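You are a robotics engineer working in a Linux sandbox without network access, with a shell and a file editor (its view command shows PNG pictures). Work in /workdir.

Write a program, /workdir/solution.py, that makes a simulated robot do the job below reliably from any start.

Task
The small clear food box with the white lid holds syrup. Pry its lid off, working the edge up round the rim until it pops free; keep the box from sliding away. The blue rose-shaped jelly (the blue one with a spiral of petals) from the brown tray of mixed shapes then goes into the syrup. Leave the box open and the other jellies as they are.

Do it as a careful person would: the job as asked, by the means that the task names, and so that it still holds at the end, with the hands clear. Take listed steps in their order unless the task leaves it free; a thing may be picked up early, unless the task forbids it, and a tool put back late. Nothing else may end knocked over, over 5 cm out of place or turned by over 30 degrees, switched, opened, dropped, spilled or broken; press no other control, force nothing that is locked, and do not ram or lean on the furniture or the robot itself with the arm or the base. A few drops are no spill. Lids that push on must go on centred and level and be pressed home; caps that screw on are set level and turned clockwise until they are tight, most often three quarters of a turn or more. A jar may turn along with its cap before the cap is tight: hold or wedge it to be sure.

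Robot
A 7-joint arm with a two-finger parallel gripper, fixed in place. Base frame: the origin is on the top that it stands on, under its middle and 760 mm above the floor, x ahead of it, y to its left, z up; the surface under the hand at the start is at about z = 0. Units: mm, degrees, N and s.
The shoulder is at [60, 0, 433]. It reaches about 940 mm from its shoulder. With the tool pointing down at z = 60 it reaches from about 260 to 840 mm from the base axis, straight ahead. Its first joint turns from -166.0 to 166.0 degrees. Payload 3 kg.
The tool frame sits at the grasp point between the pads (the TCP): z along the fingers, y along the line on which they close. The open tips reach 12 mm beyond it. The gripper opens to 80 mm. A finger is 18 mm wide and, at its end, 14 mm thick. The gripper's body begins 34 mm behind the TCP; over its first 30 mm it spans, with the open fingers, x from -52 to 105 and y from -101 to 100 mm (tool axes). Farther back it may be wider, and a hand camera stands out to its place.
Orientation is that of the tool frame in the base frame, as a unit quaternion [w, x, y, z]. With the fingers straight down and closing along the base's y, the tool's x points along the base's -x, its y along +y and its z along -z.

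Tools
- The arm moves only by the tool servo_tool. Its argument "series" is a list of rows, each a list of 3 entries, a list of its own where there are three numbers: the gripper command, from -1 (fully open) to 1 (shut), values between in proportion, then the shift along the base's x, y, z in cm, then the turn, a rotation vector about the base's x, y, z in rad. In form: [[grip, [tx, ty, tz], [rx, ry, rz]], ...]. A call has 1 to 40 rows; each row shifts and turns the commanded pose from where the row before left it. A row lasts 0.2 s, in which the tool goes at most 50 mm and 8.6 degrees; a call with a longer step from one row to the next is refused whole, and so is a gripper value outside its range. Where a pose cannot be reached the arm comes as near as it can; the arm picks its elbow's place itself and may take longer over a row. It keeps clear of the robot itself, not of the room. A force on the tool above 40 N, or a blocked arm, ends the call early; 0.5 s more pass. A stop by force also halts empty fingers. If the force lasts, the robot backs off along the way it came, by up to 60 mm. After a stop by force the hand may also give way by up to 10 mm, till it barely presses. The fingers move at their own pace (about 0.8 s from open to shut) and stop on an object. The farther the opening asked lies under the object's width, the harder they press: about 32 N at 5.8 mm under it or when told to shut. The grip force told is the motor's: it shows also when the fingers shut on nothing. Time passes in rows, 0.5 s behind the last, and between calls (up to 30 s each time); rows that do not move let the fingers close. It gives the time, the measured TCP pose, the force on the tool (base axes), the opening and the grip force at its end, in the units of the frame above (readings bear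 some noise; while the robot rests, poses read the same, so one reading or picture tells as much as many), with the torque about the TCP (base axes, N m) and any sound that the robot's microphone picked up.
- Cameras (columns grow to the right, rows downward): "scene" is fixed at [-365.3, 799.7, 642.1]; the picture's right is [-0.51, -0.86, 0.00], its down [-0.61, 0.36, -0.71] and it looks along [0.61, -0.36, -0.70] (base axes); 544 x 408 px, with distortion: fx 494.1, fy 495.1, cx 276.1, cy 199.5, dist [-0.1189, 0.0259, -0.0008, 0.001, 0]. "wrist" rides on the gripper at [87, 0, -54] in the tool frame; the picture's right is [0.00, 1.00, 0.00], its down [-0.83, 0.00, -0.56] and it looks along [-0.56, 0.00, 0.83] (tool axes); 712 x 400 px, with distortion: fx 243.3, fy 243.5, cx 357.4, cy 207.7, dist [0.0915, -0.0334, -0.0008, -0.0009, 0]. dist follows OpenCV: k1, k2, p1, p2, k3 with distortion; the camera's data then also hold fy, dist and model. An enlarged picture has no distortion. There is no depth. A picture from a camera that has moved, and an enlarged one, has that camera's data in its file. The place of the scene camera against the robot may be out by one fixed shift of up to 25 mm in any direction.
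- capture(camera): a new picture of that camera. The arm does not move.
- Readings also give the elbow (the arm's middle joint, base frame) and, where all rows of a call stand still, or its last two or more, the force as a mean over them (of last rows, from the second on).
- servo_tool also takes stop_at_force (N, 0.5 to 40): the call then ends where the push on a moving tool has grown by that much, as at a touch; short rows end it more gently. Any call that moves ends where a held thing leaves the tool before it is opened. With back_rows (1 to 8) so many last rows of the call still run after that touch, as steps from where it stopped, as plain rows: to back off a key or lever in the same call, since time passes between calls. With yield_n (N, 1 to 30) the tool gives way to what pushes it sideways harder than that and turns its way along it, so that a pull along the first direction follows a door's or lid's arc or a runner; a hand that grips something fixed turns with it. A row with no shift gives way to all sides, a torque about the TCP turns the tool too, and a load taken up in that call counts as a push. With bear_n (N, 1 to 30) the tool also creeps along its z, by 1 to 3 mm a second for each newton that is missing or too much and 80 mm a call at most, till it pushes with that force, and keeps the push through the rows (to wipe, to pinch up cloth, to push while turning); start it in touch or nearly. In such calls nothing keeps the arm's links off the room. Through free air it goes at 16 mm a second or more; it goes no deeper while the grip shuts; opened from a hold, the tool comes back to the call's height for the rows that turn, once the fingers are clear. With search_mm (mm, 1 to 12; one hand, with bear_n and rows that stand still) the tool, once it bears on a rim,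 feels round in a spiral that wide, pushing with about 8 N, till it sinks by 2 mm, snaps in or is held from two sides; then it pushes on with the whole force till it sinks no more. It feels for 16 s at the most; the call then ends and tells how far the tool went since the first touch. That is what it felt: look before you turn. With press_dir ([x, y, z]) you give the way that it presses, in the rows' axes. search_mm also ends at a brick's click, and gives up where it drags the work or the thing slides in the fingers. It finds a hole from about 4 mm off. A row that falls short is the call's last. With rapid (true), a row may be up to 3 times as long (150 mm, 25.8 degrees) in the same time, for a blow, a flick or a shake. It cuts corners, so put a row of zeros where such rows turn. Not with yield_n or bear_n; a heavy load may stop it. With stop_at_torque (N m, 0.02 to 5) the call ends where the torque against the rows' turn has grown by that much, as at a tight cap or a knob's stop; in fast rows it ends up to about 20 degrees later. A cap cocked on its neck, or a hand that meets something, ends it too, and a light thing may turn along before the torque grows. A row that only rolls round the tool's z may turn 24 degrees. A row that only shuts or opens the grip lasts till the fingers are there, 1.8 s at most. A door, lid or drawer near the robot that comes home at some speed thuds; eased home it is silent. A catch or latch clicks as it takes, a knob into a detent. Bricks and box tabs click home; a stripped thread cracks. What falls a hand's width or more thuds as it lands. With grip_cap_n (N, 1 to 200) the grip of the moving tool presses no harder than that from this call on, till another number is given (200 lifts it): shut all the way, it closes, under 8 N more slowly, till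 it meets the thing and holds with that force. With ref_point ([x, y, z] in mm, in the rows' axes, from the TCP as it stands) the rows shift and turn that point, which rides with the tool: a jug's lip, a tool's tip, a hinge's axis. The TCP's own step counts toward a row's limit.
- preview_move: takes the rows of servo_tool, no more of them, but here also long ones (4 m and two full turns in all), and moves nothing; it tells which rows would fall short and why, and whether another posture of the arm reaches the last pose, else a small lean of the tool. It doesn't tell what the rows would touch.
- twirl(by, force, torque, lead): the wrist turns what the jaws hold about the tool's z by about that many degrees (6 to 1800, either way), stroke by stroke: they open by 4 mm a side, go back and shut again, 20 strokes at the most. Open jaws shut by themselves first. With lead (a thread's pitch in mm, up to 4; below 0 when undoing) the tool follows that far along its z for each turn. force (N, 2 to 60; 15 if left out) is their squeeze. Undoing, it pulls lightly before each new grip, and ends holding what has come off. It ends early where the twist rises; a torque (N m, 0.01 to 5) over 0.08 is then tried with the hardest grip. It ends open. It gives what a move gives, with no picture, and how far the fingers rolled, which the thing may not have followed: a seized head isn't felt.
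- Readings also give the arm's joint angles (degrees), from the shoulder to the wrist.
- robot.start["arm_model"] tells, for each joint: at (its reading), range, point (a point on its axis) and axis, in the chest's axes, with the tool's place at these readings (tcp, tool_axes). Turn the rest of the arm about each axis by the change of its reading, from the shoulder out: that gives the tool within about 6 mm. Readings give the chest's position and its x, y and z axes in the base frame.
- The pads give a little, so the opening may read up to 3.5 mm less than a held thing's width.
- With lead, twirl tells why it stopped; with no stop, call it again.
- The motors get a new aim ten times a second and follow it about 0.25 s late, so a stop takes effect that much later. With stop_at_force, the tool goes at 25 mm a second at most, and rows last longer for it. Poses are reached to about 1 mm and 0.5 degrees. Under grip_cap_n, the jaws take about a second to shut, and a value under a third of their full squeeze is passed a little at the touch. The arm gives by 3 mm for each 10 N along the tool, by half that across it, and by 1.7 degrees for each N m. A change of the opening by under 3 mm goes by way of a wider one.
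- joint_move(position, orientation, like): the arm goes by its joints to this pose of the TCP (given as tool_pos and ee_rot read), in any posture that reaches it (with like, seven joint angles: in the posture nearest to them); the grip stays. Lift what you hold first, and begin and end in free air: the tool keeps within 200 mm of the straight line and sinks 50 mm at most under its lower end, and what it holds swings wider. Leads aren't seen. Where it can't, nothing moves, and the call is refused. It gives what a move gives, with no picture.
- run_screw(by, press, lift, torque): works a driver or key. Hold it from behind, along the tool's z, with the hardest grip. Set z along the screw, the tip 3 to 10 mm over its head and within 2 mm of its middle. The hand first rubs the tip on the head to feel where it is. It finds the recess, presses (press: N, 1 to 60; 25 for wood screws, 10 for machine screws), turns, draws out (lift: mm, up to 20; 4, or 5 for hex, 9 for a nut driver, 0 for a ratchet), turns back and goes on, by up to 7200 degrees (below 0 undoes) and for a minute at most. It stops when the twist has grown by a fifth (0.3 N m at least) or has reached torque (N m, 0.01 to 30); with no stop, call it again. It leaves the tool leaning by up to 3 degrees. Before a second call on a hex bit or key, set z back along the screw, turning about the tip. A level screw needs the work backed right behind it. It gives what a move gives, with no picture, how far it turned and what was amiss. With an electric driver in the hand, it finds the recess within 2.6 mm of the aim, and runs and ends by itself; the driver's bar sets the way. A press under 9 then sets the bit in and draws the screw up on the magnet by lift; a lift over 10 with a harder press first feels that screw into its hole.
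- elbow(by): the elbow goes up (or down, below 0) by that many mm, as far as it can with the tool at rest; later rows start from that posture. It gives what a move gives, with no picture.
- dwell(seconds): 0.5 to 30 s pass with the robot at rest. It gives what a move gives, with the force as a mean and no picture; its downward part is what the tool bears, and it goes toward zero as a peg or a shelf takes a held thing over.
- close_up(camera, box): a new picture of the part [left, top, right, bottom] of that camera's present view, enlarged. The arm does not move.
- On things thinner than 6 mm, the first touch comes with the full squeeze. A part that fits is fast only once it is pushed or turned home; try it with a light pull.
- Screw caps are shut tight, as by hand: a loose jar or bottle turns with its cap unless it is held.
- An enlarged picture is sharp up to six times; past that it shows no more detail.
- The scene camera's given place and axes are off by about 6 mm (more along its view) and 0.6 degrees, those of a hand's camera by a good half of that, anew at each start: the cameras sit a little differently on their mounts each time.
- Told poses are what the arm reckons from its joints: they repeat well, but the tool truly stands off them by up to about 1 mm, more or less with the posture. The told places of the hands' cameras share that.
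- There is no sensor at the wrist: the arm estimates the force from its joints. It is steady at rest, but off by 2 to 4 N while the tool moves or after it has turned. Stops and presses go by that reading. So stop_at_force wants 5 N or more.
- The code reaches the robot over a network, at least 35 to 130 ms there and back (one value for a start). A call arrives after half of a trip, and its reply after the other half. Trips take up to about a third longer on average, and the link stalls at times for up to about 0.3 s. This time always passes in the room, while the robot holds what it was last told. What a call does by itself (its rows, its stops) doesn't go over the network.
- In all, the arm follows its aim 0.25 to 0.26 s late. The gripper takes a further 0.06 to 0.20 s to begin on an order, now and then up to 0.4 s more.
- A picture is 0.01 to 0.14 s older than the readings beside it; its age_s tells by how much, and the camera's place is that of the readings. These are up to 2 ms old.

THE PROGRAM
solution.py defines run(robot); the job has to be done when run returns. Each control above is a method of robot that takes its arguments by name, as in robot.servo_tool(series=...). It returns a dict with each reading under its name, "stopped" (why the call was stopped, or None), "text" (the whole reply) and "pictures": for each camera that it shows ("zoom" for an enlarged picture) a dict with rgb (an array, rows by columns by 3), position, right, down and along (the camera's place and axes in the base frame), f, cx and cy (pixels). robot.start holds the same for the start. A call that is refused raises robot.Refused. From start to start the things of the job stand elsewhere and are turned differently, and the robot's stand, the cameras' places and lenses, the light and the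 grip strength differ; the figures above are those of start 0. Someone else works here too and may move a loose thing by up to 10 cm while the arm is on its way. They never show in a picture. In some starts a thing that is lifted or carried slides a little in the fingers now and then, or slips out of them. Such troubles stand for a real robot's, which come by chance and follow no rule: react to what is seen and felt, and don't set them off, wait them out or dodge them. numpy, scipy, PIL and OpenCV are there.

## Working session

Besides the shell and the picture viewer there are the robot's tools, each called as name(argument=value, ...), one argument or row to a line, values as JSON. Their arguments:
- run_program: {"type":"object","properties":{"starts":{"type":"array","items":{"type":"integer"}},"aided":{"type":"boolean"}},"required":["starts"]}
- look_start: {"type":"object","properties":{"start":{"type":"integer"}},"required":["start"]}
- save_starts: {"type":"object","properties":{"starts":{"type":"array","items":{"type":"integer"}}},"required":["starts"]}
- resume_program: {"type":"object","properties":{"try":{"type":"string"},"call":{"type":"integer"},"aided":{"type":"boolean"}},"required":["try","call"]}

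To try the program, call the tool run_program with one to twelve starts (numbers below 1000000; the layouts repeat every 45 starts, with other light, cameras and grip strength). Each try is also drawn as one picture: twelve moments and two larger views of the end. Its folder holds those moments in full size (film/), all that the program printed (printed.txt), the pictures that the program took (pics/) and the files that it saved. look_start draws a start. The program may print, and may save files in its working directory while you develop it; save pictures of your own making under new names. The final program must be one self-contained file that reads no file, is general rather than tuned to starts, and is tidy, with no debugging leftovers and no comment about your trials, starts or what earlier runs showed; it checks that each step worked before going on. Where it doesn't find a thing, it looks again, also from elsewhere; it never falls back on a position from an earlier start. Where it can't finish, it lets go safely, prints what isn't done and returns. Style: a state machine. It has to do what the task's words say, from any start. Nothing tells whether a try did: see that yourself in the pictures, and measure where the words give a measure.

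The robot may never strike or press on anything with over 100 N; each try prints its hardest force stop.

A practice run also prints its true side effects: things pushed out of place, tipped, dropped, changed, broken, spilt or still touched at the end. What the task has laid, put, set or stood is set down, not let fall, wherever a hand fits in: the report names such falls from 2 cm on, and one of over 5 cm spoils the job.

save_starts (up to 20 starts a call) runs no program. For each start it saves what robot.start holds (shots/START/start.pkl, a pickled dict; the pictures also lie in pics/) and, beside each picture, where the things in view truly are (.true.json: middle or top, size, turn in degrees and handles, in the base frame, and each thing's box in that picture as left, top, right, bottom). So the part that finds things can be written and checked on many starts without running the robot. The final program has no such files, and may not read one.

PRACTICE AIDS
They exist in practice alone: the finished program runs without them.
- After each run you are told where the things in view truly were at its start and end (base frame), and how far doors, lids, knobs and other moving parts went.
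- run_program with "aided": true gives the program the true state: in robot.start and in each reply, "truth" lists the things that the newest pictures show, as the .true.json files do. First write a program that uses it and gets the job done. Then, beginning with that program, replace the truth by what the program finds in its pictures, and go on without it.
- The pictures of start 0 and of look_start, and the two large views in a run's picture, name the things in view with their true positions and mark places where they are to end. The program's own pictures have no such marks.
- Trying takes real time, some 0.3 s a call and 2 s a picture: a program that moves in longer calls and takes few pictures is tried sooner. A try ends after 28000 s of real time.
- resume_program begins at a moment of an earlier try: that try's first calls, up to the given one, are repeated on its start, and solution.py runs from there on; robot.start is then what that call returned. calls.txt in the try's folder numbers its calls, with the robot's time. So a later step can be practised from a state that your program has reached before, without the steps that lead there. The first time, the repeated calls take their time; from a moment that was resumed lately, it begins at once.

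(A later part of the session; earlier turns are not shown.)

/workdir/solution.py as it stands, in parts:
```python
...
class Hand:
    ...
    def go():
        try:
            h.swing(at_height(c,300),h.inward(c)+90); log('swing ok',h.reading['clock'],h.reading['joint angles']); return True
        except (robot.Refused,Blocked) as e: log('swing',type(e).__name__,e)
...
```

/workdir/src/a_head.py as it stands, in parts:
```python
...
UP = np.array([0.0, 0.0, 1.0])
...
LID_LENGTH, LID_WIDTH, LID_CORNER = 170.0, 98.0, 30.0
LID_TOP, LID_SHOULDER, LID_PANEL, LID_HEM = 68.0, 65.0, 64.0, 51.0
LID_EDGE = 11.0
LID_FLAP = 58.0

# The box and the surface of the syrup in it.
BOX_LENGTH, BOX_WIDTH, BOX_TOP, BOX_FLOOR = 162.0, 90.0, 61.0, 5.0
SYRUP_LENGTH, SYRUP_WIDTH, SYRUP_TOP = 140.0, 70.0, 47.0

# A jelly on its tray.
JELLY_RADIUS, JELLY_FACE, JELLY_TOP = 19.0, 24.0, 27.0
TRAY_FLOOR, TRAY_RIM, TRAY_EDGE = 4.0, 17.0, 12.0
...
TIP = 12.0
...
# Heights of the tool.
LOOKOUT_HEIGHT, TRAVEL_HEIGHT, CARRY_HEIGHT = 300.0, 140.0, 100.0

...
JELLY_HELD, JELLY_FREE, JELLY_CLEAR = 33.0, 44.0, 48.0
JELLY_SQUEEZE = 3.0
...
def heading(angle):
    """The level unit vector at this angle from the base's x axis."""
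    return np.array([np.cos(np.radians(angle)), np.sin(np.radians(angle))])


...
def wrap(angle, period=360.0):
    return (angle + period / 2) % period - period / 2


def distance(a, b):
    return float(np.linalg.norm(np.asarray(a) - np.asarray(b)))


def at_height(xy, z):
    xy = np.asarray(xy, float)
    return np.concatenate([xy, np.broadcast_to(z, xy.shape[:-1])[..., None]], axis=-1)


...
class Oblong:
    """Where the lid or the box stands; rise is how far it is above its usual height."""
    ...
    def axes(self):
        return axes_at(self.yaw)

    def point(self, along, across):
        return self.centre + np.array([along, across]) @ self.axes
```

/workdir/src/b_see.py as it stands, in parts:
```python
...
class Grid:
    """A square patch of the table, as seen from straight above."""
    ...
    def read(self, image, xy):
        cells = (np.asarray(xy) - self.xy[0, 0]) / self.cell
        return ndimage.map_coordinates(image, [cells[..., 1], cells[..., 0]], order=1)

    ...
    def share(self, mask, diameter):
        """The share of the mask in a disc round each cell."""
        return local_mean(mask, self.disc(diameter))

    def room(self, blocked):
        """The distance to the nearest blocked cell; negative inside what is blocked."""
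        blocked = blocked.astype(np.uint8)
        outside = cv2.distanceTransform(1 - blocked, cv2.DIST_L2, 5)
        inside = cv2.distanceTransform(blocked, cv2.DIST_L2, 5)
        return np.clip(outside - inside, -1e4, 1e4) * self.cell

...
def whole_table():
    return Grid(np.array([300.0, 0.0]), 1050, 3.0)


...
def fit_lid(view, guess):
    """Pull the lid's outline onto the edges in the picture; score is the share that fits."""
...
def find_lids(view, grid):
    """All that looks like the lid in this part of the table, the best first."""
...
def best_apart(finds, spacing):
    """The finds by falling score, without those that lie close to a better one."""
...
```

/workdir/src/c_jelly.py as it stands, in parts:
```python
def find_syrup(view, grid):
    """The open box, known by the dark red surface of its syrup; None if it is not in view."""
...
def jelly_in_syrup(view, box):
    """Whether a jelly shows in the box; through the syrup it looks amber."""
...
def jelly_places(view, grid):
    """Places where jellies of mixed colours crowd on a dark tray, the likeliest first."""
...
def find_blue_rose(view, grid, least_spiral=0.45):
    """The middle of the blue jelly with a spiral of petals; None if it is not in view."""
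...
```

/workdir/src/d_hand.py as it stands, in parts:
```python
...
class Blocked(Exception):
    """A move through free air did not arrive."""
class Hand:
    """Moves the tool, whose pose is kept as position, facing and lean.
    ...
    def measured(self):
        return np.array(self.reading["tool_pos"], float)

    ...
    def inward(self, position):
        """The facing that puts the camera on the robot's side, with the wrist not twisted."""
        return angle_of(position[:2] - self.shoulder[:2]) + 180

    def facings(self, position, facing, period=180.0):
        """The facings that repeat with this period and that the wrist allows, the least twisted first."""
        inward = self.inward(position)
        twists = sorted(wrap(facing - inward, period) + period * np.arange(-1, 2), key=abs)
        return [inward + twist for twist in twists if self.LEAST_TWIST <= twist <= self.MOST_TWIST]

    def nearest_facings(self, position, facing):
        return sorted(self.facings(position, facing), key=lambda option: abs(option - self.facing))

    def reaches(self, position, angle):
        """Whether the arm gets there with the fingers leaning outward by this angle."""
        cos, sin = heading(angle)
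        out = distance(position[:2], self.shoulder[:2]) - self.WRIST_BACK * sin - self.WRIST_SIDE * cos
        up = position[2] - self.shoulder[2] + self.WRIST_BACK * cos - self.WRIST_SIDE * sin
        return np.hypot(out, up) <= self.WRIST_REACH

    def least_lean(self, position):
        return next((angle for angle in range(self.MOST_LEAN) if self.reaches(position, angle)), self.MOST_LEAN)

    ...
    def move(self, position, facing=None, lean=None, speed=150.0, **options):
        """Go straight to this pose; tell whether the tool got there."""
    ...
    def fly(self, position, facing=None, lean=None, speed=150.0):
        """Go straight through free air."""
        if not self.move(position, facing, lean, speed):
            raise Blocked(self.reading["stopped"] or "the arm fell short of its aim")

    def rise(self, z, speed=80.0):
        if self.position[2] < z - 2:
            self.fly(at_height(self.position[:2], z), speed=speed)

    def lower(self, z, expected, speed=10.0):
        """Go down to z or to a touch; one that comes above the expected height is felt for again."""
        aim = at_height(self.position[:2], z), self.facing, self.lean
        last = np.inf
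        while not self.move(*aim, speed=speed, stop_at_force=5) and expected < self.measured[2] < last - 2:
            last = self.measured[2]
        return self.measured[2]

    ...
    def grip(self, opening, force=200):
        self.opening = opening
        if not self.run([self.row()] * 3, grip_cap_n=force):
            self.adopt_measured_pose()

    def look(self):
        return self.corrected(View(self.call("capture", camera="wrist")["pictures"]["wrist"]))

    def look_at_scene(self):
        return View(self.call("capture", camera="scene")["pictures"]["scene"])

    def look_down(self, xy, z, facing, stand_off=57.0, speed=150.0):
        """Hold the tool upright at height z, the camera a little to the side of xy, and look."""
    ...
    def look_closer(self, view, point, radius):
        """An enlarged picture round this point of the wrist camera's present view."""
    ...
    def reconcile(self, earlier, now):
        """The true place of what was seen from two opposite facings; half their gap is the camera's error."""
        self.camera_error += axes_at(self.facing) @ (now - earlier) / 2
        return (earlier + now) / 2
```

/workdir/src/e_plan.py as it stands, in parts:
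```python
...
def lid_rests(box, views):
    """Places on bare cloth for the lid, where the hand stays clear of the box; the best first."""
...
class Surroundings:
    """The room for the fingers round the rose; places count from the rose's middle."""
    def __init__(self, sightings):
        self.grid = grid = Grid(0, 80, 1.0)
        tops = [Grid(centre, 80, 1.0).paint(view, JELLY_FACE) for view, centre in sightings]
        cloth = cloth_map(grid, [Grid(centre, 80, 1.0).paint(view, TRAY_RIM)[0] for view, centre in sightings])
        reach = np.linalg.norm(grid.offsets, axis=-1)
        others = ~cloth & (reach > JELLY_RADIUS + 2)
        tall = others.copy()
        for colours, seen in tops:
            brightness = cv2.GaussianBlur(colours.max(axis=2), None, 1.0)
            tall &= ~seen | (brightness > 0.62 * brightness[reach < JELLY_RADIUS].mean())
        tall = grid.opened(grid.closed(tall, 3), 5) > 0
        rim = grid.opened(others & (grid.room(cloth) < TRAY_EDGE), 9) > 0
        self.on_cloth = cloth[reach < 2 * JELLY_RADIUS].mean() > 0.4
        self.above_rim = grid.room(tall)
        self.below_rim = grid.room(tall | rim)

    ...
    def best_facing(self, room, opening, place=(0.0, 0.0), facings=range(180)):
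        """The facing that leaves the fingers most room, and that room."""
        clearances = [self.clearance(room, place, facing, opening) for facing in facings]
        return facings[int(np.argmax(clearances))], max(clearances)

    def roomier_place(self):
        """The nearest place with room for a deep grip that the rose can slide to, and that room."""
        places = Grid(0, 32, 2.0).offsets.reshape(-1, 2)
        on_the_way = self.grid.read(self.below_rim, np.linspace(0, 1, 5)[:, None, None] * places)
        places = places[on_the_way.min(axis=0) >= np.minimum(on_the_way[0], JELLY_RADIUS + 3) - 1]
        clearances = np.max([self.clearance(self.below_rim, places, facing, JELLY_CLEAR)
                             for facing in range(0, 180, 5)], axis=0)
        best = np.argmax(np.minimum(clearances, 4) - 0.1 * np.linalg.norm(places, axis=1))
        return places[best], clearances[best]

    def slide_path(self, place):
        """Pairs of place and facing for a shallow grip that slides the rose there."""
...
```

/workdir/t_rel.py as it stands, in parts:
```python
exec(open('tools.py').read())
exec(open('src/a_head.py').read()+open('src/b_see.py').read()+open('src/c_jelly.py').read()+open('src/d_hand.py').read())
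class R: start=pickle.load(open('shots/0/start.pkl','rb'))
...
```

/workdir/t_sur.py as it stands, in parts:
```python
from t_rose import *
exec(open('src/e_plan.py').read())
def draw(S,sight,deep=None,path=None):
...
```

View /workdir/v/a.png

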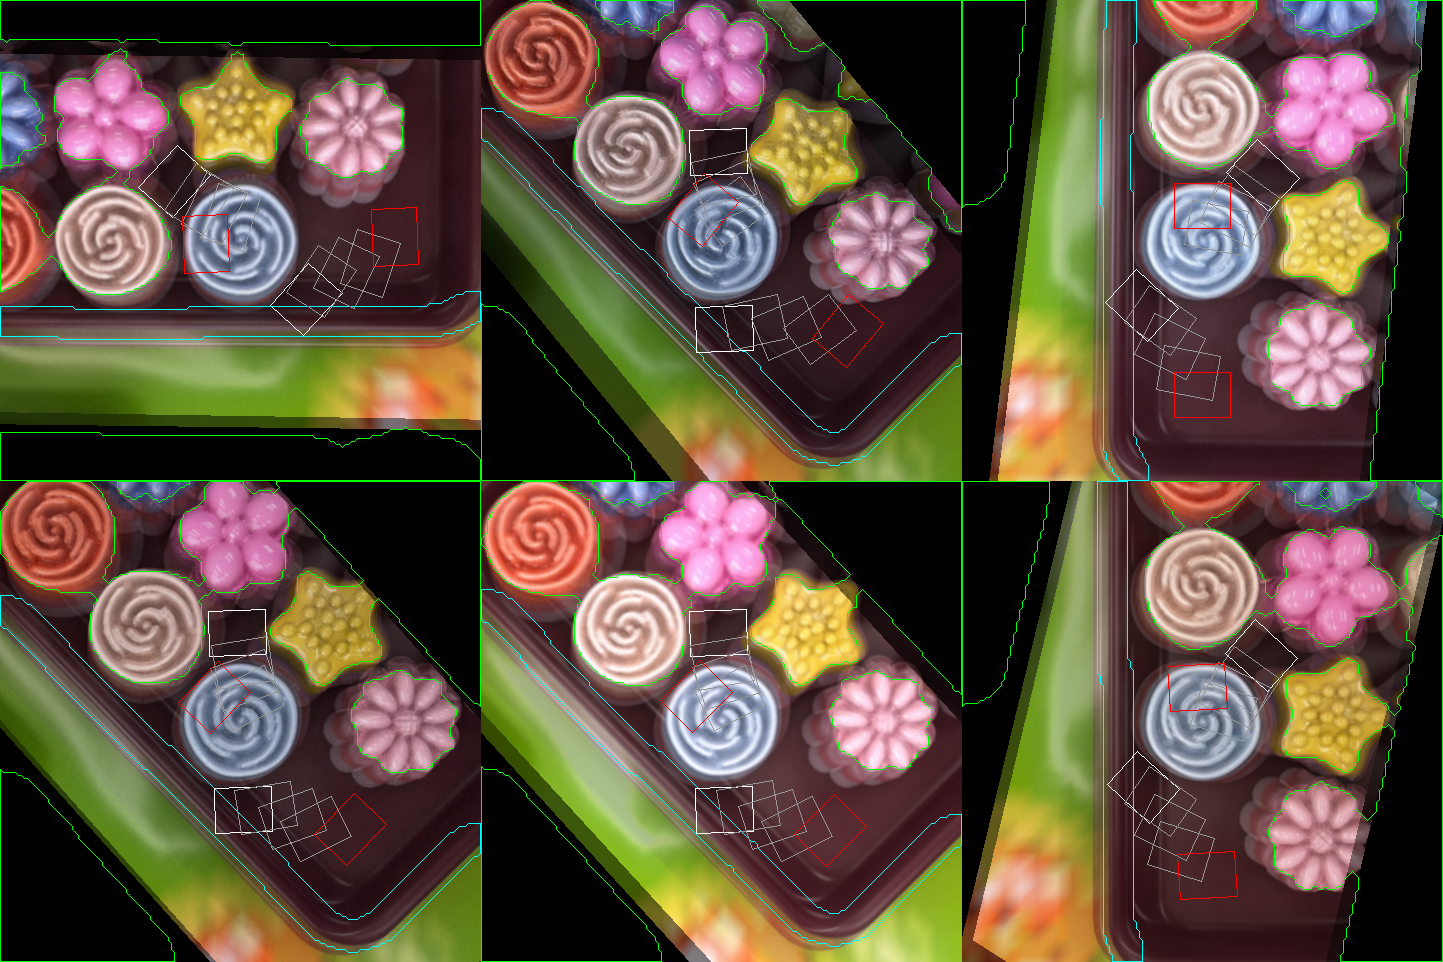

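```bash
cd /workdir && python3 - <<'E'
s=open('src/e_plan.py').read()
s=s.replace("self.below_rim = grid.room(tall | rim)","self.below_rim = np.minimum(self.above_rim - JELLY_TAPER, grid.room(rim))")
s=s.replace('''        best = np.argmax(np.minimum(clearances, 4) - 0.1 * np.linalg.norm(places, axis=1))
''','''        elbow_room = np.minimum(self.grid.read(self.below_rim, places), JELLY_RADIUS + 4)
        best = np.argmax(np.minimum(clearances, 3) + 0.5 * elbow_room - 0.1 * np.linalg.norm(places, axis=1))
''')
s=s.replace("Grid(0, 32, 2.0)","Grid(0, 30, 1.0)")
open('src/e_plan.py','w').write(s)
s=open('src/a_head.py').read()
s=s.replace("JELLY_RADIUS, JELLY_FACE, JELLY_TOP = 19.0, 24.0, 27.0","JELLY_RADIUS, JELLY_TAPER, JELLY_FACE, JELLY_TOP = 19.0, 1.5, 24.0, 27.0")
open('src/a_head.py','w').write(s)
E
cat > src/f_job.py <<'E'
# ----------------------------------------------------------------- the job

class State(Enum):
    FIND_BOX = auto()
    MEASURE_LID = auto()
    PINCH_LID = auto()
    PRY_LID = auto()
    LAY_LID_DOWN = auto()
    FIND_ROSE = auto()
    MEASURE_ROSE = auto()
    SLIDE_ROSE = auto()
    PICK_ROSE = auto()
    CARRY_ROSE = auto()
    DIP_ROSE = auto()
    CHECK_ROSE = auto()
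    DONE = auto()


class Stuck(Exception):
    """The job cannot be carried on."""


class Job:
    """The state machine: each state is the method of that name, and gives the next state."""

    MOST_VISITS = 8

    def __init__(self, robot):
        self.hand = Hand(robot)
        self.hindrances = (Blocked, robot.Refused)
        self.box = None
        self.box_views = []
        self.box_is_open = False
        self.pinches = 0
        self.rests = []
        self.rose = None
        self.surroundings = None
        self.dropped_near = []
        self.held = None

    def run(self):
        state, visits = State.FIND_BOX, Counter()
        try:
            while state is not State.DONE:
                visits[state] += 1
                if visits[state] > self.MOST_VISITS:
                    raise Stuck(f"no progress at {state.name}")
                state = self.step(state)
            print("Done: the lid is off and the blue rose jelly is in the syrup.")
        except Stuck as reason:
            lid = "" if self.box_is_open else "the lid is not off and "
            print(f"Not done: {lid}the blue rose jelly is not seen in the syrup ({reason}).")
        self.withdraw()

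    def step(self, state):
        try:
            return getattr(self, state.name.lower())()
        except self.hindrances as hindrance:
            print(f"{state.name} was hindered: {hindrance}")
        if self.held == "rose":
            return State.CARRY_ROSE
        self.withdraw()
        return State.FIND_BOX

    # Steps that several states share.

    def holds(self, thing):
        """Whether the fingers are as far apart as this thing is wide; forgets it if they are not."""
        least, most = (LID_EDGE - 5, LID_EDGE + 5) if thing == "lid" else (21, JELLY_FREE)
        self.held = thing if least < self.hand.width < most else None
        return self.held is not None

    def withdraw(self):
        """Set down whatever is still held, and take the hand up clear of everything."""
        hand = self.hand
        try:
            if self.held:
                hand.lower(TIP + 3, expected=JELLY_TOP + TIP, speed=20)
                hand.grip(hand.width + 12)
                self.held = None
            hand.rise(TRAVEL_HEIGHT + 60)
        except self.hindrances as hindrance:
            print(f"The hand could not be taken clear: {hindrance}")

    def wide_views(self):
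        """Pictures of the table, from one place after another."""
        hand = self.hand
        yield hand.look_at_scene()
        yield hand.look()
        bearing = hand.inward(hand.position) - 180
        for lookout in sorted((-45, 0, 45, 90), key=lambda angle: abs(angle - bearing)):
            xy = hand.shoulder[:2] + 600 * heading(lookout)
            yield hand.look_down(xy, LOOKOUT_HEIGHT + 60, hand.inward(xy), stand_off=200)
            yield hand.look_at_scene()

    def box_guesses(self):
        if self.box is not None:
            yield self.box
        for view in self.wide_views():
            finds = [find_syrup(view, whole_table())] + find_lids(view, whole_table())[:1]
            yield from sorted(filter(None, finds), key=lambda find: -find.score)

    def note_box(self, box):
        """Keep where the box stands, its long axis pointing away from the robot."""
        outward = self.hand.inward(box.centre) - 180
        self.box = Oblong(box.centre, outward + wrap(box.yaw - outward, 180), box.rise)

    def lid_is_loose(self):
        return [sound for sound in self.hand.sounds if sound in ("pop", "snap")][-1:] == ["pop"]

    # The lid.

    def find_box(self):
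        """Find the box, and see from above whether its lid is on."""
        for guess in self.box_guesses():
            view = self.hand.look_down(guess.centre, LOOKOUT_HEIGHT, self.hand.inward(guess.centre), stand_off=170)
            grid = Grid(guess.centre, 260, 2.0)
            lids = [lid for lid in find_lids(view, grid) if lid.score > 0.75 and lid.rise > -22]
            syrup = find_syrup(view, grid)
            if syrup or lids:
                self.note_box(syrup or lids[0])
                self.box_views, self.box_is_open = [view], syrup is not None
                return State.FIND_ROSE if self.box_is_open else State.MEASURE_LID
        raise Stuck("the box is nowhere to be seen")

    def measure_lid(self):
        """Look at the lid from both sides, and find free places to lay it."""
        hand, lids = self.hand, []
        for twist in (90, -90):
            facing = hand.inward(self.box.centre) + twist
            extent = np.abs(self.box.axes @ heading(facing)) @ [LID_LENGTH / 2, LID_WIDTH / 2]
            self.box_views.append(hand.look_down(self.box.centre, LID_TOP + 130, facing, stand_off=extent + 10))
            lids.append(fit_lid(self.box_views[-1], self.box))
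            if lids[-1].score < 0.7 or distance(lids[-1].centre, lids[0].centre) > 30:
                return State.FIND_BOX
        self.note_box(Oblong(hand.reconcile(lids[0].centre, lids[1].centre),
                             (lids[0].yaw + lids[1].yaw) / 2, (lids[0].rise + lids[1].rise) / 2))
        self.rests = lid_rests(self.box, self.box_views)
        return State.PINCH_LID

    def pinch_lid(self):
        """Take the lid by its raised edge, each time at another place round the rim."""
        hand, box = self.hand, self.box
        near = hand.reaches(at_height(box.point(15, 0), JELLY_TOP), 0)
        along = ((0, -35, 35) if near else (-42, -20, 0))[self.pinches % 3]
        angle = hand.least_lean(at_height(box.point(along + 10, 0), LID_PANEL))
        lean = hand.outward(box.centre, angle)

        def edge_of(lid, rest):
            return lid.point(along, np.copysign((LID_WIDTH - LID_EDGE) / 2, (rest.centre - box.centre) @ box.axes[1]))

        rests = [rest for rest in self.rests if hand.reaches(at_height(edge_of(rest, rest), 20), angle)]
        if not rests:
            return State.FIND_BOX
        edge = edge_of(box, rests[0])
        self.rests = best_apart([rest for rest in rests if np.allclose(edge_of(box, rest), edge)], 60)[:3]
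        hand.opening = LID_EDGE + 21
        hand.fly(at_height(edge, LID_TOP + TIP + 18 + max(box.rise, 0)), hand.facings(edge, box.yaw)[0], lean)
        lid = fit_lid(hand.look(), box)
        if lid.score < 0.35 or distance(lid.centre, box.centre) > 7:
            return State.FIND_BOX
        self.pinches += 1
        hand.lower(LID_PANEL + TIP - 6, expected=LID_TOP + TIP + 2)
        hand.grip(0)
        if self.holds("lid"):
            return State.PRY_LID
        hand.grip(LID_EDGE + 21)
        return State.FIND_BOX

    def pry_lid(self):
        """Lever the lid so that its highest point travels round the rim, a little higher each step.

        Each tilt is about the far side of the box's foot, so the box stays where it stands.
        """
        hand, box = self.hand, self.box
        position, lean = hand.position, hand.lean
        side = np.sign((position[:2] - box.centre) @ box.axes[1])
        for step in range(10):
            if self.lid_is_loose() or not self.holds("lid"):
                break
            toward = heading(box.yaw + side * (150 - 40 * step))
            span = np.abs(box.axes @ toward) @ [FOOT_LENGTH, FOOT_WIDTH]
            tilt = np.degrees((1.5 + 0.7 * step) / span) * np.array([toward[1], -toward[0]])
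            foot = at_height(box.centre - span / 2 * toward, 0.0)
            levered = foot + Rotation.from_rotvec([*tilt, 0], degrees=True).apply(position - foot)
            hand.move(levered + 0.6 * step * UP, lean=lean + tilt, speed=4)
        if self.lid_is_loose() and self.holds("lid"):
            self.bring("lid", position + (BOX_TOP - FLAP_FOOT + 6) * UP, lean=lean, speed=20)
            return State.LAY_LID_DOWN
        hand.move(position + 0.5 * UP, lean=lean, speed=4, stop_at_force=12)
        hand.grip(LID_EDGE + 21)
        self.held = None
        return State.FIND_BOX

    def bring(self, thing, position, facing=None, lean=None, speed=60.0):
        """Carry the thing straight there; tell whether it is still in the fingers."""
        hand = self.hand
        aim = position, hand.facing if facing is None else facing, hand.lean if lean is None else lean
        for _ in range(4):
            arrived = hand.move(*aim, speed=speed)
            if arrived or not self.holds(thing):
                return self.holds(thing)
            if "left the tool" not in (hand.reading["stopped"] or ""):
                break
        raise Blocked(hand.reading["stopped"] or "the arm fell short of its aim")

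    def lay_lid_down(self):
        """Lay the lid on the cloth, letting go only where it is felt to lie on the table."""
        hand = self.hand
        above_box = hand.position
        lying = LID_PANEL + TIP - FLAP_FOOT
        for rest in self.rests + [self.box]:
            above_rest = above_box + at_height(rest.centre - self.box.centre, 0.0)
            if not (self.holds("lid") and self.bring("lid", above_rest)):
                break
            if lying - 13 < hand.lower(lying - 15, expected=lying + 8, speed=22) < lying + 10 or rest is self.box:
                break
            self.bring("lid", above_rest)
        hand.grip(LID_EDGE + 21)
        self.held = None
        return State.FIND_BOX

    # The jelly.

    def rose_guesses(self):
        """Lists of places where the rose may lie."""
        yield self.dropped_near + ([] if self.rose is None else [self.rose])
        for view in self.wide_views():
            yield jelly_places(view, whole_table())

    def find_rose(self):
        """Look closely wherever jellies lie, until the blue one with the spiral shows."""
        hand, searched = self.hand, []
        for places in self.rose_guesses():
            for place in places:
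                if any(distance(place, other) < 85 for other in searched):
                    continue
                searched.append(place)
                view = hand.look_down(place, 220, hand.inward(place), stand_off=110)
                close = hand.look_closer(view, at_height(place, JELLY_FACE), 115)
                self.rose = find_blue_rose(close, Grid(place, 220, 0.7))
                if self.rose is not None:
                    return State.MEASURE_ROSE
        raise Stuck("the blue rose jelly is nowhere to be seen")

    def measure_rose(self):
        """Look at the rose from both sides, and see how much room the fingers have."""
        hand, sightings = self.hand, []
        for facing in hand.nearest_facings(self.rose, hand.inward(self.rose) + 90):
            close = hand.look_closer(hand.look_down(self.rose, TRAVEL_HEIGHT, facing), at_height(self.rose, JELLY_FACE), 72)
            centre = find_blue_rose(close, Grid(self.rose, 50, 0.4))
            if centre is None or distance(centre, self.rose) > 15:
                return State.FIND_ROSE
            sightings.append((close, centre))
        self.rose = hand.reconcile(sightings[0][1], sightings[1][1])
        self.surroundings = around = Surroundings(sightings)
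        room_here = around.best_facing(around.below_rim, JELLY_CLEAR)[1]
        cramped = room_here < 0 and around.roomier_place()[1] > room_here + 2
        return State.SLIDE_ROSE if cramped else State.PICK_ROSE

    def straddle_rose(self, facing, opening, z):
        """Lower the fingers on either side of the rose, if it still lies there; tell whether they got down."""
        hand = self.hand
        away_from_box = self.rose - self.box.centre
        options = hand.nearest_facings(self.rose, facing)
        if np.linalg.norm(away_from_box) < 230:
            options.sort(key=lambda option: -heading(option) @ away_from_box)
        hand.opening = opening
        lean = hand.outward(self.rose, hand.least_lean(at_height(self.rose, z)))
        hand.fly(at_height(self.rose, JELLY_TOP + TIP + 25), options[0], lean)
        seen = find_blue_rose(hand.look(), Grid(self.rose, 50, 0.5), least_spiral=0.35)
        if seen is None or distance(seen, self.rose) > 12:
            return False
        hand.fly(at_height(self.rose, JELLY_TOP + TIP + 4), speed=40)
        return hand.lower(z, expected=z + 3) < z + 4

    def slide_rose(self):
        """Take the rose by its top and slide it clear of its neighbours."""
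        hand, around = self.hand, self.surroundings
        place, _ = around.roomier_place()
        path = around.slide_path(place)
        if not self.straddle_rose(path[0][1], JELLY_FREE, TRAY_RIM + TIP + 2):
            return State.MEASURE_ROSE
        hand.grip(JELLY_HELD, JELLY_SQUEEZE)
        start, winding = hand.position, hand.facing - path[0][1]
        for step, facing in path[1:]:
            self.bring("rose", start + at_height(step, 1.0), facing + winding, speed=15)
        hand.grip(JELLY_FREE)
        self.held, self.rose = None, self.rose + place
        hand.rise(JELLY_TOP + TIP + 10, speed=30)
        return State.MEASURE_ROSE

    def pick_rose(self):
        """Grip the rose low down, gently, and lift it."""
        hand, around = self.hand, self.surroundings
        facing, _ = around.best_facing(around.below_rim, JELLY_CLEAR)
        if not self.straddle_rose(facing, JELLY_CLEAR, TIP + 2 + (0 if around.on_cloth else TRAY_FLOOR)):
            return State.MEASURE_ROSE
        hand.grip(0, JELLY_SQUEEZE)
        if self.holds("rose") and self.bring("rose", at_height(self.rose, CARRY_HEIGHT), speed=35):
            return State.CARRY_ROSE
        return self.lose_rose()

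    def lose_rose(self):
        print("The jelly is no longer in the fingers; looking for it.")
        self.dropped_near = [self.hand.position[:2]]
        self.hand.grip(JELLY_FREE)
        return State.CHECK_ROSE

    def look_into_box(self, z, speed):
        """Find the open box again; give the picture that shows it."""
        hand = self.hand
        for guess in self.box_guesses():
            for height in (z, z + 120):
                facing = hand.nearest_facings(guess.centre, guess.yaw + 90)[0]
                view = hand.look_down(guess.centre, height, facing, stand_off=57 + height - z, speed=speed)
                box = find_syrup(view, Grid(guess.centre, 220, 1.5))
                if box:
                    self.note_box(box)
                    return view
        raise Stuck("the open box is nowhere to be seen")

    def carry_rose(self):
        """Bring the rose over the box, and see where that stands now."""
        if self.holds("rose"):
            self.look_into_box(CARRY_HEIGHT, speed=90)
        return State.DIP_ROSE if self.holds("rose") else self.lose_rose()

    def dip_rose(self):
        """Lower the rose into the syrup as far as the hand fits into the box, and let it go."""
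        hand, box = self.hand, self.box
        for angle in range(hand.MOST_LEAN + 1):
            inside = at_height(box.point(-15 if angle else 0, 0), DIP_HEIGHT + 1.05 * angle)
            if hand.reaches(inside, angle):
                break
        facing = hand.nearest_facings(inside, box.yaw + 90)[0]
        if not self.bring("rose", at_height(inside[:2], CARRY_HEIGHT), facing, hand.outward(inside, angle)):
            return self.lose_rose()
        reached = hand.lower(inside[2], expected=inside[2] + 4, speed=20)
        if self.holds("rose") and reached > max(inside[2] + 4, BOX_TOP):
            return State.CARRY_ROSE
        hand.grip(JELLY_FREE - 1)
        self.held, self.dropped_near = None, [inside[:2]]
        hand.rise(CARRY_HEIGHT, speed=25)
        return State.CHECK_ROSE

    def check_rose(self):
        """See whether the rose lies in the syrup."""
        view = self.look_into_box(TRAVEL_HEIGHT + 20, speed=120)
        close = self.hand.look_closer(view, at_height(self.box.centre, SYRUP_TOP), 60)
        return State.DONE if jelly_in_syrup(close, self.box) else State.FIND_ROSE


def run(robot):
    Job(robot).run()
E
python3 - <<'E'
s=open('/workdir/src/a_head.py').read()
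s=s.replace("LID_FLAP = 58.0","FLAP_WIDTH, FLAP_FOOT = 58.0, 40.0")
s=s.replace("BOX_LENGTH, BOX_WIDTH, BOX_TOP, BOX_FLOOR = 162.0, 90.0, 61.0, 5.0","BOX_TOP, FOOT_LENGTH, FOOT_WIDTH = 61.0, 130.0, 60.0")
s=s.replace("LOOKOUT_HEIGHT, TRAVEL_HEIGHT, CARRY_HEIGHT = 300.0, 140.0, 100.0","LOOKOUT_HEIGHT, TRAVEL_HEIGHT, CARRY_HEIGHT, DIP_HEIGHT = 300.0, 140.0, 100.0, 32.0")
s=s.replace("SYRUP_LENGTH, SYRUP_WIDTH, SYRUP_TOP = 140.0, 70.0, 47.0","SYRUP_LENGTH, SYRUP_WIDTH, SYRUP_TOP = 146.0, 73.0, 47.0")
open('/workdir/src/a_head.py','w').write(s)
E
sed -i 's/LID_FLAP/FLAP_WIDTH/' src/b_see.py
cat > dbg2.py <<'E'


import builtins, pickle, time
np.set_printoptions(precision=1, suppress=True, linewidth=200)
def log(*x,f='log.txt'):
    with open(f,'a') as o: builtins.print(*x,file=o)
def print(*x): builtins.print(*x); log('PRINT',*x)
KEYS=('clock','tool_pos','ee_rot','contact_force','ft_torque','gripper_','joint angles','elbow','joints allow','chest','mean force')
TRUE={}; NCALL=[0]
_call=Hand.call
def _call2(self,control,**a):
    r=_call(self,control,**a); NCALL[0]+=1
    for n in ('food box','lid','rose jelly'):
        for t in [t for t in r.get('truth') or [] if t['name']==n][:1]: TRUE[n]=t
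    if 'tool_pos' in r:
        ex=[l[:90] for l in r['text'].split('\n') if not l.startswith(KEYS)]
        log(NCALL[0],r['clock'],r['tool_pos'],np.round(r['joint angles']).astype(int),r['contact_force'],r['gripper_width'],r['gripper_force'],ex or '',tr(),f='moves.txt')
    else: log(NCALL[0],control,a,f='moves.txt')
    return r
Hand.call=_call2
def tr(): return ' | '.join(f"{n[-3:]} {t['centre']} {t.get('yaw','')} t{t.get('tilt','')}" for n,t in TRUE.items()).replace('.0','').replace(', ',',')
_step=Job.step
def _step2(self,state):
    log('==',state.name,f='moves.txt'); t0=time.process_time()
    n=_step(self,state); h=self.hand; x=''
    if state in(State.FIND_BOX,State.MEASURE_LID,State.CARRY_ROSE,State.CHECK_ROSE) and self.box: x=f'box {self.box.centre} y{self.box.yaw:.0f} r{self.box.rise:.0f} cam{h.camera_error}'
    if state is State.PINCH_LID: x=f'rests {[((r.centre-self.box.centre)@self.box.axes.T).round().tolist()+[round(r.score)] for r in self.rests[:3]]}'
    if state in(State.FIND_ROSE,State.MEASURE_ROSE): x=f'rose {self.rose} cam{h.camera_error}'
    if n in(State.SLIDE_ROSE,State.PICK_ROSE):
        a=self.surroundings; x+=' deep %d %.1f shallow %d %.1f'%(*a.best_facing(a.below_rim,48),*a.best_facing(a.above_rim,44))
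    log(NCALL[0],state.name,h.reading['clock'],h.measured.round(),f'l{np.linalg.norm(h.lean):.0f} w{h.width} cpu{time.process_time()-t0:.1f}',x,'||',tr(),h.sounds if state is State.PRY_LID else '')
    return n
Job.step=_step2
E
cat > build.sh <<'E'
cat src/a_head.py src/b_see.py src/c_jelly.py src/e_plan.py src/d_hand.py src/f_job.py "$@" > solution.py; python3 -m py_compile solution.py
E
cat > logs.sh <<'E'
for d in $(ls -d runs/* | tail -${1:-1}); do echo $d; cat $d/log.txt; done
E
sh build.sh dbg2.py; grep -h "left the tool" runs/014*/moves.txt | head -2
```

```text
11.6 [661.4, 229.9, 31.3] [28 56 -7 97 12 28 16] [0.3, -0.2, -1.2] 33.0 1.9 ['stopped in row 6: the held thing left the tool; the commanded pose is now the measured one']
9.6 [618.0, 182.0, 31.5] [ 21  50  -2 111   6  20  17] [1.0, 1.0, 0.2] 32.3 2.8 ['stopped in row 3: the held thing left the tool; the commanded pose is now the measured one']
```

run_program(
  starts=[0,3],
  aided=true,
)

```text
start 0: the program ran to its end; ended at 108 s after 68 calls; force stops 0; side effects: none; picture: runs/018_start0/film.png
truly, at the start (base frame, mm): food box middle [0.0, 654.0, 30.0], turned -90.0 degrees; rose jelly middle [258.0, 667.0, 13.0]; dessert fork middle [140.0, 518.0, 7.0], turned -88.0 degrees; fork tray middle [151.0, 530.0, 8.0], turned -89.0 degrees; leaf jelly middle [208.0, 400.0, 13.0]; dessert fork middle [163.0, 542.0, 7.0], turned 92.0 degrees; leaf jelly middle [222.0, 364.0, 13.0]; leaf jelly middle [253.0, 423.0, 13.0]; leaf jelly middle [258.0, 386.0, 13.0]; lid middle [0.0, 654.0, 59.0], turned -90.0 degrees; leaf jelly middle [242.0, 334.0, 13.0]; blossom jelly middle [300.0, 439.0, 11.0]; leaf jelly middle [279.0, 358.0, 13.0]; rose jelly middle [257.0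, 582.0, 13.0]; leaf jelly middle [255.0, 300.0, 13.0]; blossom jelly middle [315.0, 397.0, 11.0]
truly, at the end (base frame, mm): food box middle [0.0, 652.0, 30.0], turned -90.0 degrees; lid middle [119.0, 744.0, 13.0], turned -90.0 degrees; dessert fork middle [163.0, 542.0, 7.0], turned 92.0 degrees; fork tray middle [151.0, 530.0, 8.0], turned -89.0 degrees; dessert fork middle [140.0, 518.0, 7.0], turned -88.0 degrees; rose jelly middle [256.0, 623.0, 13.0]; rose jelly middle [257.0, 582.0, 13.0]; star jelly middle [300.0, 665.0, 13.0]; flower jelly middle [300.0, 622.0, 12.0]; daisy jelly middle [295.0, 705.0, 12.0]; daisy jelly middle [300.0, 579.0, 12.0]; leaf jelly middle [208.0, 400.0, 13.0]; swirl jelly middle [342.0, 623.0, 14.0]; heart jelly middle [342.0, 663.0, 12.0]; flower jelly middle [341.0, 713.0, 12.0]; leaf jelly middle [253.0, 423.0, 13.0]
Done: the lid is off and the blue rose jelly is in the syrup.

start 3: the program ran to its end; ended at 103 s after 65 calls; force stops 0; side effects: none; picture: runs/018_start3/film.png
truly, at the start (base frame, mm): food box middle [679.0, 608.0, 30.0], turned -135.0 degrees; rose jelly middle [654.0, 219.0, 13.0]; dessert fork middle [465.0, 197.0, 7.0], turned -133.0 degrees; fork tray middle [482.0, 197.0, 8.0], turned -134.0 degrees; dessert fork middle [498.0, 198.0, 7.0], turned 47.0 degrees; rose jelly middle [622.0, 189.0, 13.0]; rose jelly middle [593.0, 159.0, 13.0]; leaf jelly middle [430.0, 65.0, 13.0]; flower jelly middle [651.0, 157.0, 12.0]; daisy jelly middle [621.0, 127.0, 12.0]; star jelly middle [682.0, 188.0, 13.0]; daisy jelly middle [708.0, 219.0, 12.0]; leaf jelly middle [478.0, 50.0, 13.0]; lid middle [679.0, 608.0, 59.0], turned -135.0 degrees
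truly, at the end (base frame, mm): food box middle [679.0, 609.0, 30.0], turned -135.0 degrees; lid middle [752.0, 500.0, 13.0], turned -136.0 degrees; kitchen scale tare button middle [858.0, 577.0, 19.0], slid to -0.0 (shut 0.0, open 2.0); kitchen scale middle [958.0, 555.0, 9.0], turned -135.0 degrees; coin middle [905.0, 361.0, 1.0], turned -135.0 degrees; coin middle [831.0, 279.0, 1.0], turned -55.0 degrees; daisy jelly middle [708.0, 219.0, 12.0]; coin middle [889.0, 330.0, 1.0], turned -95.0 degrees; rose jelly middle [622.0, 189.0, 13.0]; star jelly middle [682.0, 188.0, 13.0]; flower jelly middle [745.0, 193.0, 12.0]; dessert fork middle [498.0, 198.0, 7.0], turned 47.0 degrees; flower jelly middle [651.0, 157.0, 12.0]; fork tray middle [482.0, 197.0, 8.0], turned -134.0 degrees; rose jelly middle [593.0, 159.0, 13.0]; heart jelly middle [711.0, 156.0, 12.0]
truly, parts that move: kitchen scale tare button slides from 0 (shut) to 2 (open) mm: -0 at the start, -0 to -0 on the way, -0 at the end
Done: the lid is off and the blue rose jelly is in the syrup.
```

```bash
cd /workdir && sh logs.sh 2
```

```text
runs/018_start0
3 FIND_BOX 3.2 [ 10. 574. 300.] l0 w80.1 cpu0.4 box [  4.7 649.2] y90 r5 cam[0. 0.] || box [0,654,30] -90 t0 | lid [0,654,59] -90 t0 | lly [258,667,13]  t 
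7 MEASURE_LID 12.0 [ 24. 650. 198.] l0 w80.1 cpu0.3 box [  0.3 652.5] y90 r4 cam[3.5 3.8] || box [0,654,30] -90 t0 | lid [0,654,59] -90 t0 | lly [258,667,13]  t 
11 PINCH_LID 20.7 [ 43. 651.  76.] l0 w10.8 cpu0.1 rests [[90.0, -120.0, 2], [-200.0, -0.0, -5], [-225.0, -55.0, -17]] || box [0,654,30] -90 t0 | lid [0,654,59] -90 t0 | lly [258,667,13]  t 
17 PRY_LID 29.4 [ 42. 652. 103.] l0 w10.8 cpu0.0  || box [0,652,30] -90 t0 | lid [-1,655,83] -90 t1 | lly [258,667,13]  t ['pop']
20 LAY_LID_DOWN 38.3 [162. 741.  32.] l0 w31.8 cpu0.0  || box [0,652,30] -90 t0 | lid [119,744,13] -90 t3 | lly [258,667,13]  t 
24 FIND_BOX 43.6 [  7. 570. 300.] l0 w31.8 cpu0.1 box [  0.3 650.5] y90 r0 cam[3.5 3.8] || box [0,652,30] -90 t0 | lid [119,744,13] -90 t3 | lly [258,667,13]  t 
28 FIND_ROSE 47.0 [322. 638. 219.] l0 w31.8 cpu0.6 rose [255.8 668.4] cam[3.5 3.8] || box [0,652,30] -90 t0 | lid [119,744,13] -90 t3 | lly [258,667,13]  t 
34 MEASURE_ROSE 56.3 [227. 677. 139.] l0 w31.8 cpu0.3 rose [256.6 665.4] cam[1.8 4. ] deep 46 -4.7 shallow 43 1.4 || box [0,652,30] -90 t0 | lid [119,744,13] -90 t3 | lly [258,667,13]  t 
44 SLIDE_ROSE 70.8 [258. 685.  49.] l0 w43.8 cpu0.2  || box [0,652,30] -90 t0 | lid [119,744,13] -90 t3 | lly [258,684,13]  t 
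51 MEASURE_ROSE 80.1 [285. 675. 141.] l0 w43.8 cpu0.3 rose [257.4 684. ] cam[1.6 3.5] deep 2 1.6 shallow 2 5.1 || box [0,652,30] -90 t0 | lid [119,744,13] -90 t3 | lly [258,684,13]  t 
57 PICK_ROSE 91.4 [257. 682. 100.] l0 w34.3 cpu0.1  || box [0,652,30] -90 t0 | lid [119,744,13] -90 t3 | lly [258,682,95]  t 
59 CARRY_ROSE 94.6 [ 29. 649. 100.] l0 w34.3 cpu0.0 box [ -0.5 651.2] y90 r0 cam[1.6 3.5] || box [0,652,30] -90 t0 | lid [119,744,13] -90 t3 | lly [30,648,95]  t 
63 DIP_ROSE 104.8 [ -1. 650. 100.] l0 w43.4 cpu0.0  || box [0,652,30] -90 t0 | lid [119,744,13] -90 t3 | lly [-4,649,14]  t 
67 CHECK_ROSE 106.9 [ 28. 649. 160.] l0 w43.4 cpu0.1 box [ -0.5 650.5] y90 r0 cam[1.6 3.5] || box [0,652,30] -90 t0 | lid [119,744,13] -90 t3 | lly [-4,649,14]  t 
PRINT Done: the lid is off and the blue rose jelly is in the syrup.
runs/018_start3
3 FIND_BOX 3.3 [617. 542. 300.] l0 w80.0 cpu0.5 box [670.7 607. ] y45 r-0 cam[0. 0.] || box [679,608,30] -135 t0 | lid [679,608,59] -135 t0 | lly [654,219,13]  t 
7 MEASURE_LID 12.2 [645. 546. 199.] l0 w80.0 cpu0.2 box [677.3 608.8] y45 r-0 cam[ 5.7 -3.8] || box [679,608,30] -135 t0 | lid [679,608,59] -135 t0 | lly [654,219,13]  t 
11 PINCH_LID 20.6 [678. 547.  79.] l19 w10.8 cpu0.2 rests [[-25.0, -130.0, 5], [-90.0, -130.0, 1], [-150.0, -110.0, -3]] || box [679,608,30] -135 t0 | lid [679,608,59] -135 t0 | lly [654,219,13]  t 
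14 PRY_LID 24.8 [678. 548. 105.] l19 w10.8 cpu0.0  || box [679,609,30] -135 t0 | lid [679,609,86] -135 t0 | lly [654,219,13]  t ['pop']
17 LAY_LID_DOWN 33.4 [752. 439.  37.] l19 w31.8 cpu0.0  || box [679,609,30] -135 t0 | lid [752,500,13] -136 t3 | lly [654,219,13]  t 
21 FIND_BOX 38.8 [619. 550. 300.] l0 w31.8 cpu0.1 box [675.3 608.8] y45 r0 cam[ 5.7 -3.8] || box [679,609,30] -135 t0 | lid [752,500,13] -136 t3 | lly [654,219,13]  t 
25 FIND_ROSE 43.3 [666. 145. 220.] l0 w31.8 cpu0.6 rose [652.2 220.7] cam[ 5.7 -3.8] || box [679,609,30] -135 t0 | lid [752,500,13] -136 t3 | lly [654,219,13]  t 
31 MEASURE_ROSE 52.6 [643. 248. 140.] l0 w31.8 cpu0.3 rose [651.6 220.5] cam[ 4.7 -3.6] deep 3 -5.5 shallow 178 1.3 || box [679,609,30] -135 t0 | lid [752,500,13] -136 t3 | lly [654,219,13]  t 
41 SLIDE_ROSE 67.0 [668. 232.  49.] l0 w43.8 cpu0.1  || box [679,609,30] -135 t0 | lid [752,500,13] -136 t3 | lly [666,231,13]  t 
48 MEASURE_ROSE 76.0 [678. 206. 140.] l0 w43.8 cpu0.3 rose [664.6 233.3] cam[ 5.2 -3.8] deep 115 0.1 shallow 136 3.3 || box [679,609,30] -135 t0 | lid [752,500,13] -136 t3 | lly [666,231,13]  t 
54 PICK_ROSE 87.2 [666. 234. 100.] l0 w35.8 cpu0.1  || box [679,609,30] -135 t0 | lid [752,500,13] -136 t3 | lly [666,232,95]  t 
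56 CARRY_ROSE 91.3 [642. 536. 100.] l0 w35.8 cpu0.0 box [672.6 607.7] y45 r0 cam[ 5.2 -3.8] || box [679,609,30] -135 t0 | lid [752,500,13] -136 t3 | lly [644,534,95]  t 
60 DIP_ROSE 99.6 [662. 597. 100.] l26 w42.8 cpu0.0  || box [679,609,30] -135 t0 | lid [752,500,13] -136 t3 | lly [671,604,14]  t 
64 CHECK_ROSE 102.1 [646. 543. 159.] l0 w42.8 cpu0.1 box [675.6 608.4] y45 r0 cam[ 5.2 -3.8] || box [679,609,30] -135 t0 | lid [752,500,13] -136 t3 | lly [671,604,14]  t 
PRINT Done: the lid is off and the blue rose jelly is in the syrup.
```

```bash
cd /workdir && sed -i 's/np.minimum(clearances, 3) + 0.5/np.minimum(clearances, 5) + 0.5/' src/e_plan.py && python3 t_sur.py && sh build.sh
```

```text
011_start21 False (133, np.float32(-5.0124917)) (132, np.float32(1.404103)) [23.  0.] 5.5 [132, 123, 114, 99] 0.1085960865020752
013_start3 False (4, np.float32(-5.337693)) (178, np.float32(1.476252)) [17. 16.] 5.4592333 [133, 124, 112, 97] 0.10439562797546387
013_start5 False (46, np.float32(-4.741542)) (43, np.float32(1.4316847)) [ 0. 22.] 5.5 [133, 125, 114, 99] 0.1526503562927246
013_start8 False (0, np.float32(-5.12345)) (178, np.float32(1.476252)) [16. 15.] 5.4241276 [133, 124, 114, 99] 0.13494038581848145
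013_start17 False (88, np.float32(-5.30515)) (178, np.float32(1.1872058)) [16. 15.] 4.7621326 [133, 124, 114, 99] 0.135880708694458
013_start23 False (46, np.float32(-4.741542)) (42, np.float32(1.7542896)) [ 0. 22.] 5.5 [132, 124, 115, 100] 0.14271140098571777
```

run_program(
  starts=[8,14],
)

```text
start 8: the program ran to its end; ended at 141 s after 94 calls; force stops 0; side effects: none; picture: runs/019_start8/film.png
truly, at the start (base frame, mm): food box middle [422.0, 540.0, 30.0], turned -135.0 degrees; rose jelly middle [618.0, 183.0, 13.0]; rose jelly middle [557.0, 124.0, 13.0]; daisy jelly middle [586.0, 92.0, 12.0]; rose jelly middle [586.0, 153.0, 13.0]; dessert fork middle [463.0, 162.0, 7.0], turned 47.0 degrees; flower jelly middle [616.0, 122.0, 12.0]; fork tray middle [446.0, 162.0, 8.0], turned -134.0 degrees; dahlia jelly middle [618.0, 63.0, 13.0]; leaf jelly middle [443.0, 14.0, 13.0]; blossom jelly middle [488.0, -8.0, 11.0]; dessert fork middle [430.0, 161.0, 7.0], turned -133.0 degrees; swirl jelly middle [647.0, 93.0, 14.0]; blossom jelly middle [539.0, -22.0, 11.0]; star jelly middle [647.0, 152.0, 13.0]; leaf jelly middle [395.0, 30.0, 13.0]
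truly, at the end (base frame, mm): food box middle [424.0, 535.0, 30.0], turned -135.0 degrees; lid middle [471.0, 487.0, 41.0], turned -135.0 degrees; dessert fork middle [463.0, 162.0, 7.0], turned 47.0 degrees; fork tray middle [446.0, 162.0, 8.0], turned -134.0 degrees; dessert fork middle [430.0, 161.0, 7.0], turned -133.0 degrees; kitchen scale tare button middle [823.0, 542.0, 19.0], slid to -0.0 (shut 0.0, open 2.0); daisy jelly middle [672.0, 184.0, 12.0]
truly, parts that move: kitchen scale tare button slides from 0 (shut) to 2 (open) mm: -0 at the start, -0 to -0 on the way, -0 at the end
Done: the lid is off and the blue rose jelly is in the syrup.

start 14: the program ran to its end; ended at 116 s after 73 calls; force stops 0; side effects: none; picture: runs/019_start14/film.png
truly, at the start (base frame, mm): food box middle [50.0, 538.0, 30.0], turned -90.0 degrees; rose jelly middle [308.0, 617.0, 13.0]; lid middle [50.0, 538.0, 59.0], turned -90.0 degrees
truly, at the end (base frame, mm): food box middle [50.0, 536.0, 30.0], turned -90.0 degrees; lid middle [-64.0, 534.0, 13.0], turned -90.0 degrees; dessert fork middle [190.0, 468.0, 7.0], turned -88.0 degrees; fork tray middle [201.0, 480.0, 8.0], turned -89.0 degrees; dessert fork middle [213.0, 492.0, 7.0], turned 92.0 degrees; rose jelly middle [307.0, 532.0, 13.0]; rose jelly middle [306.0, 573.0, 13.0]; leaf jelly middle [258.0, 350.0, 13.0]; daisy jelly middle [350.0, 529.0, 12.0]; flower jelly middle [350.0, 572.0, 12.0]; leaf jelly middle [303.0, 373.0, 13.0]; star jelly middle [350.0, 615.0, 13.0]; daisy jelly middle [345.0, 655.0, 12.0]; leaf jelly middle [272.0, 314.0, 13.0]; leaf jelly middle [308.0, 336.0, 13.0]; blossom jelly middle [350.0, 389.0, 11.0]
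Done: the lid is off and the blue rose jelly is in the syrup.
```

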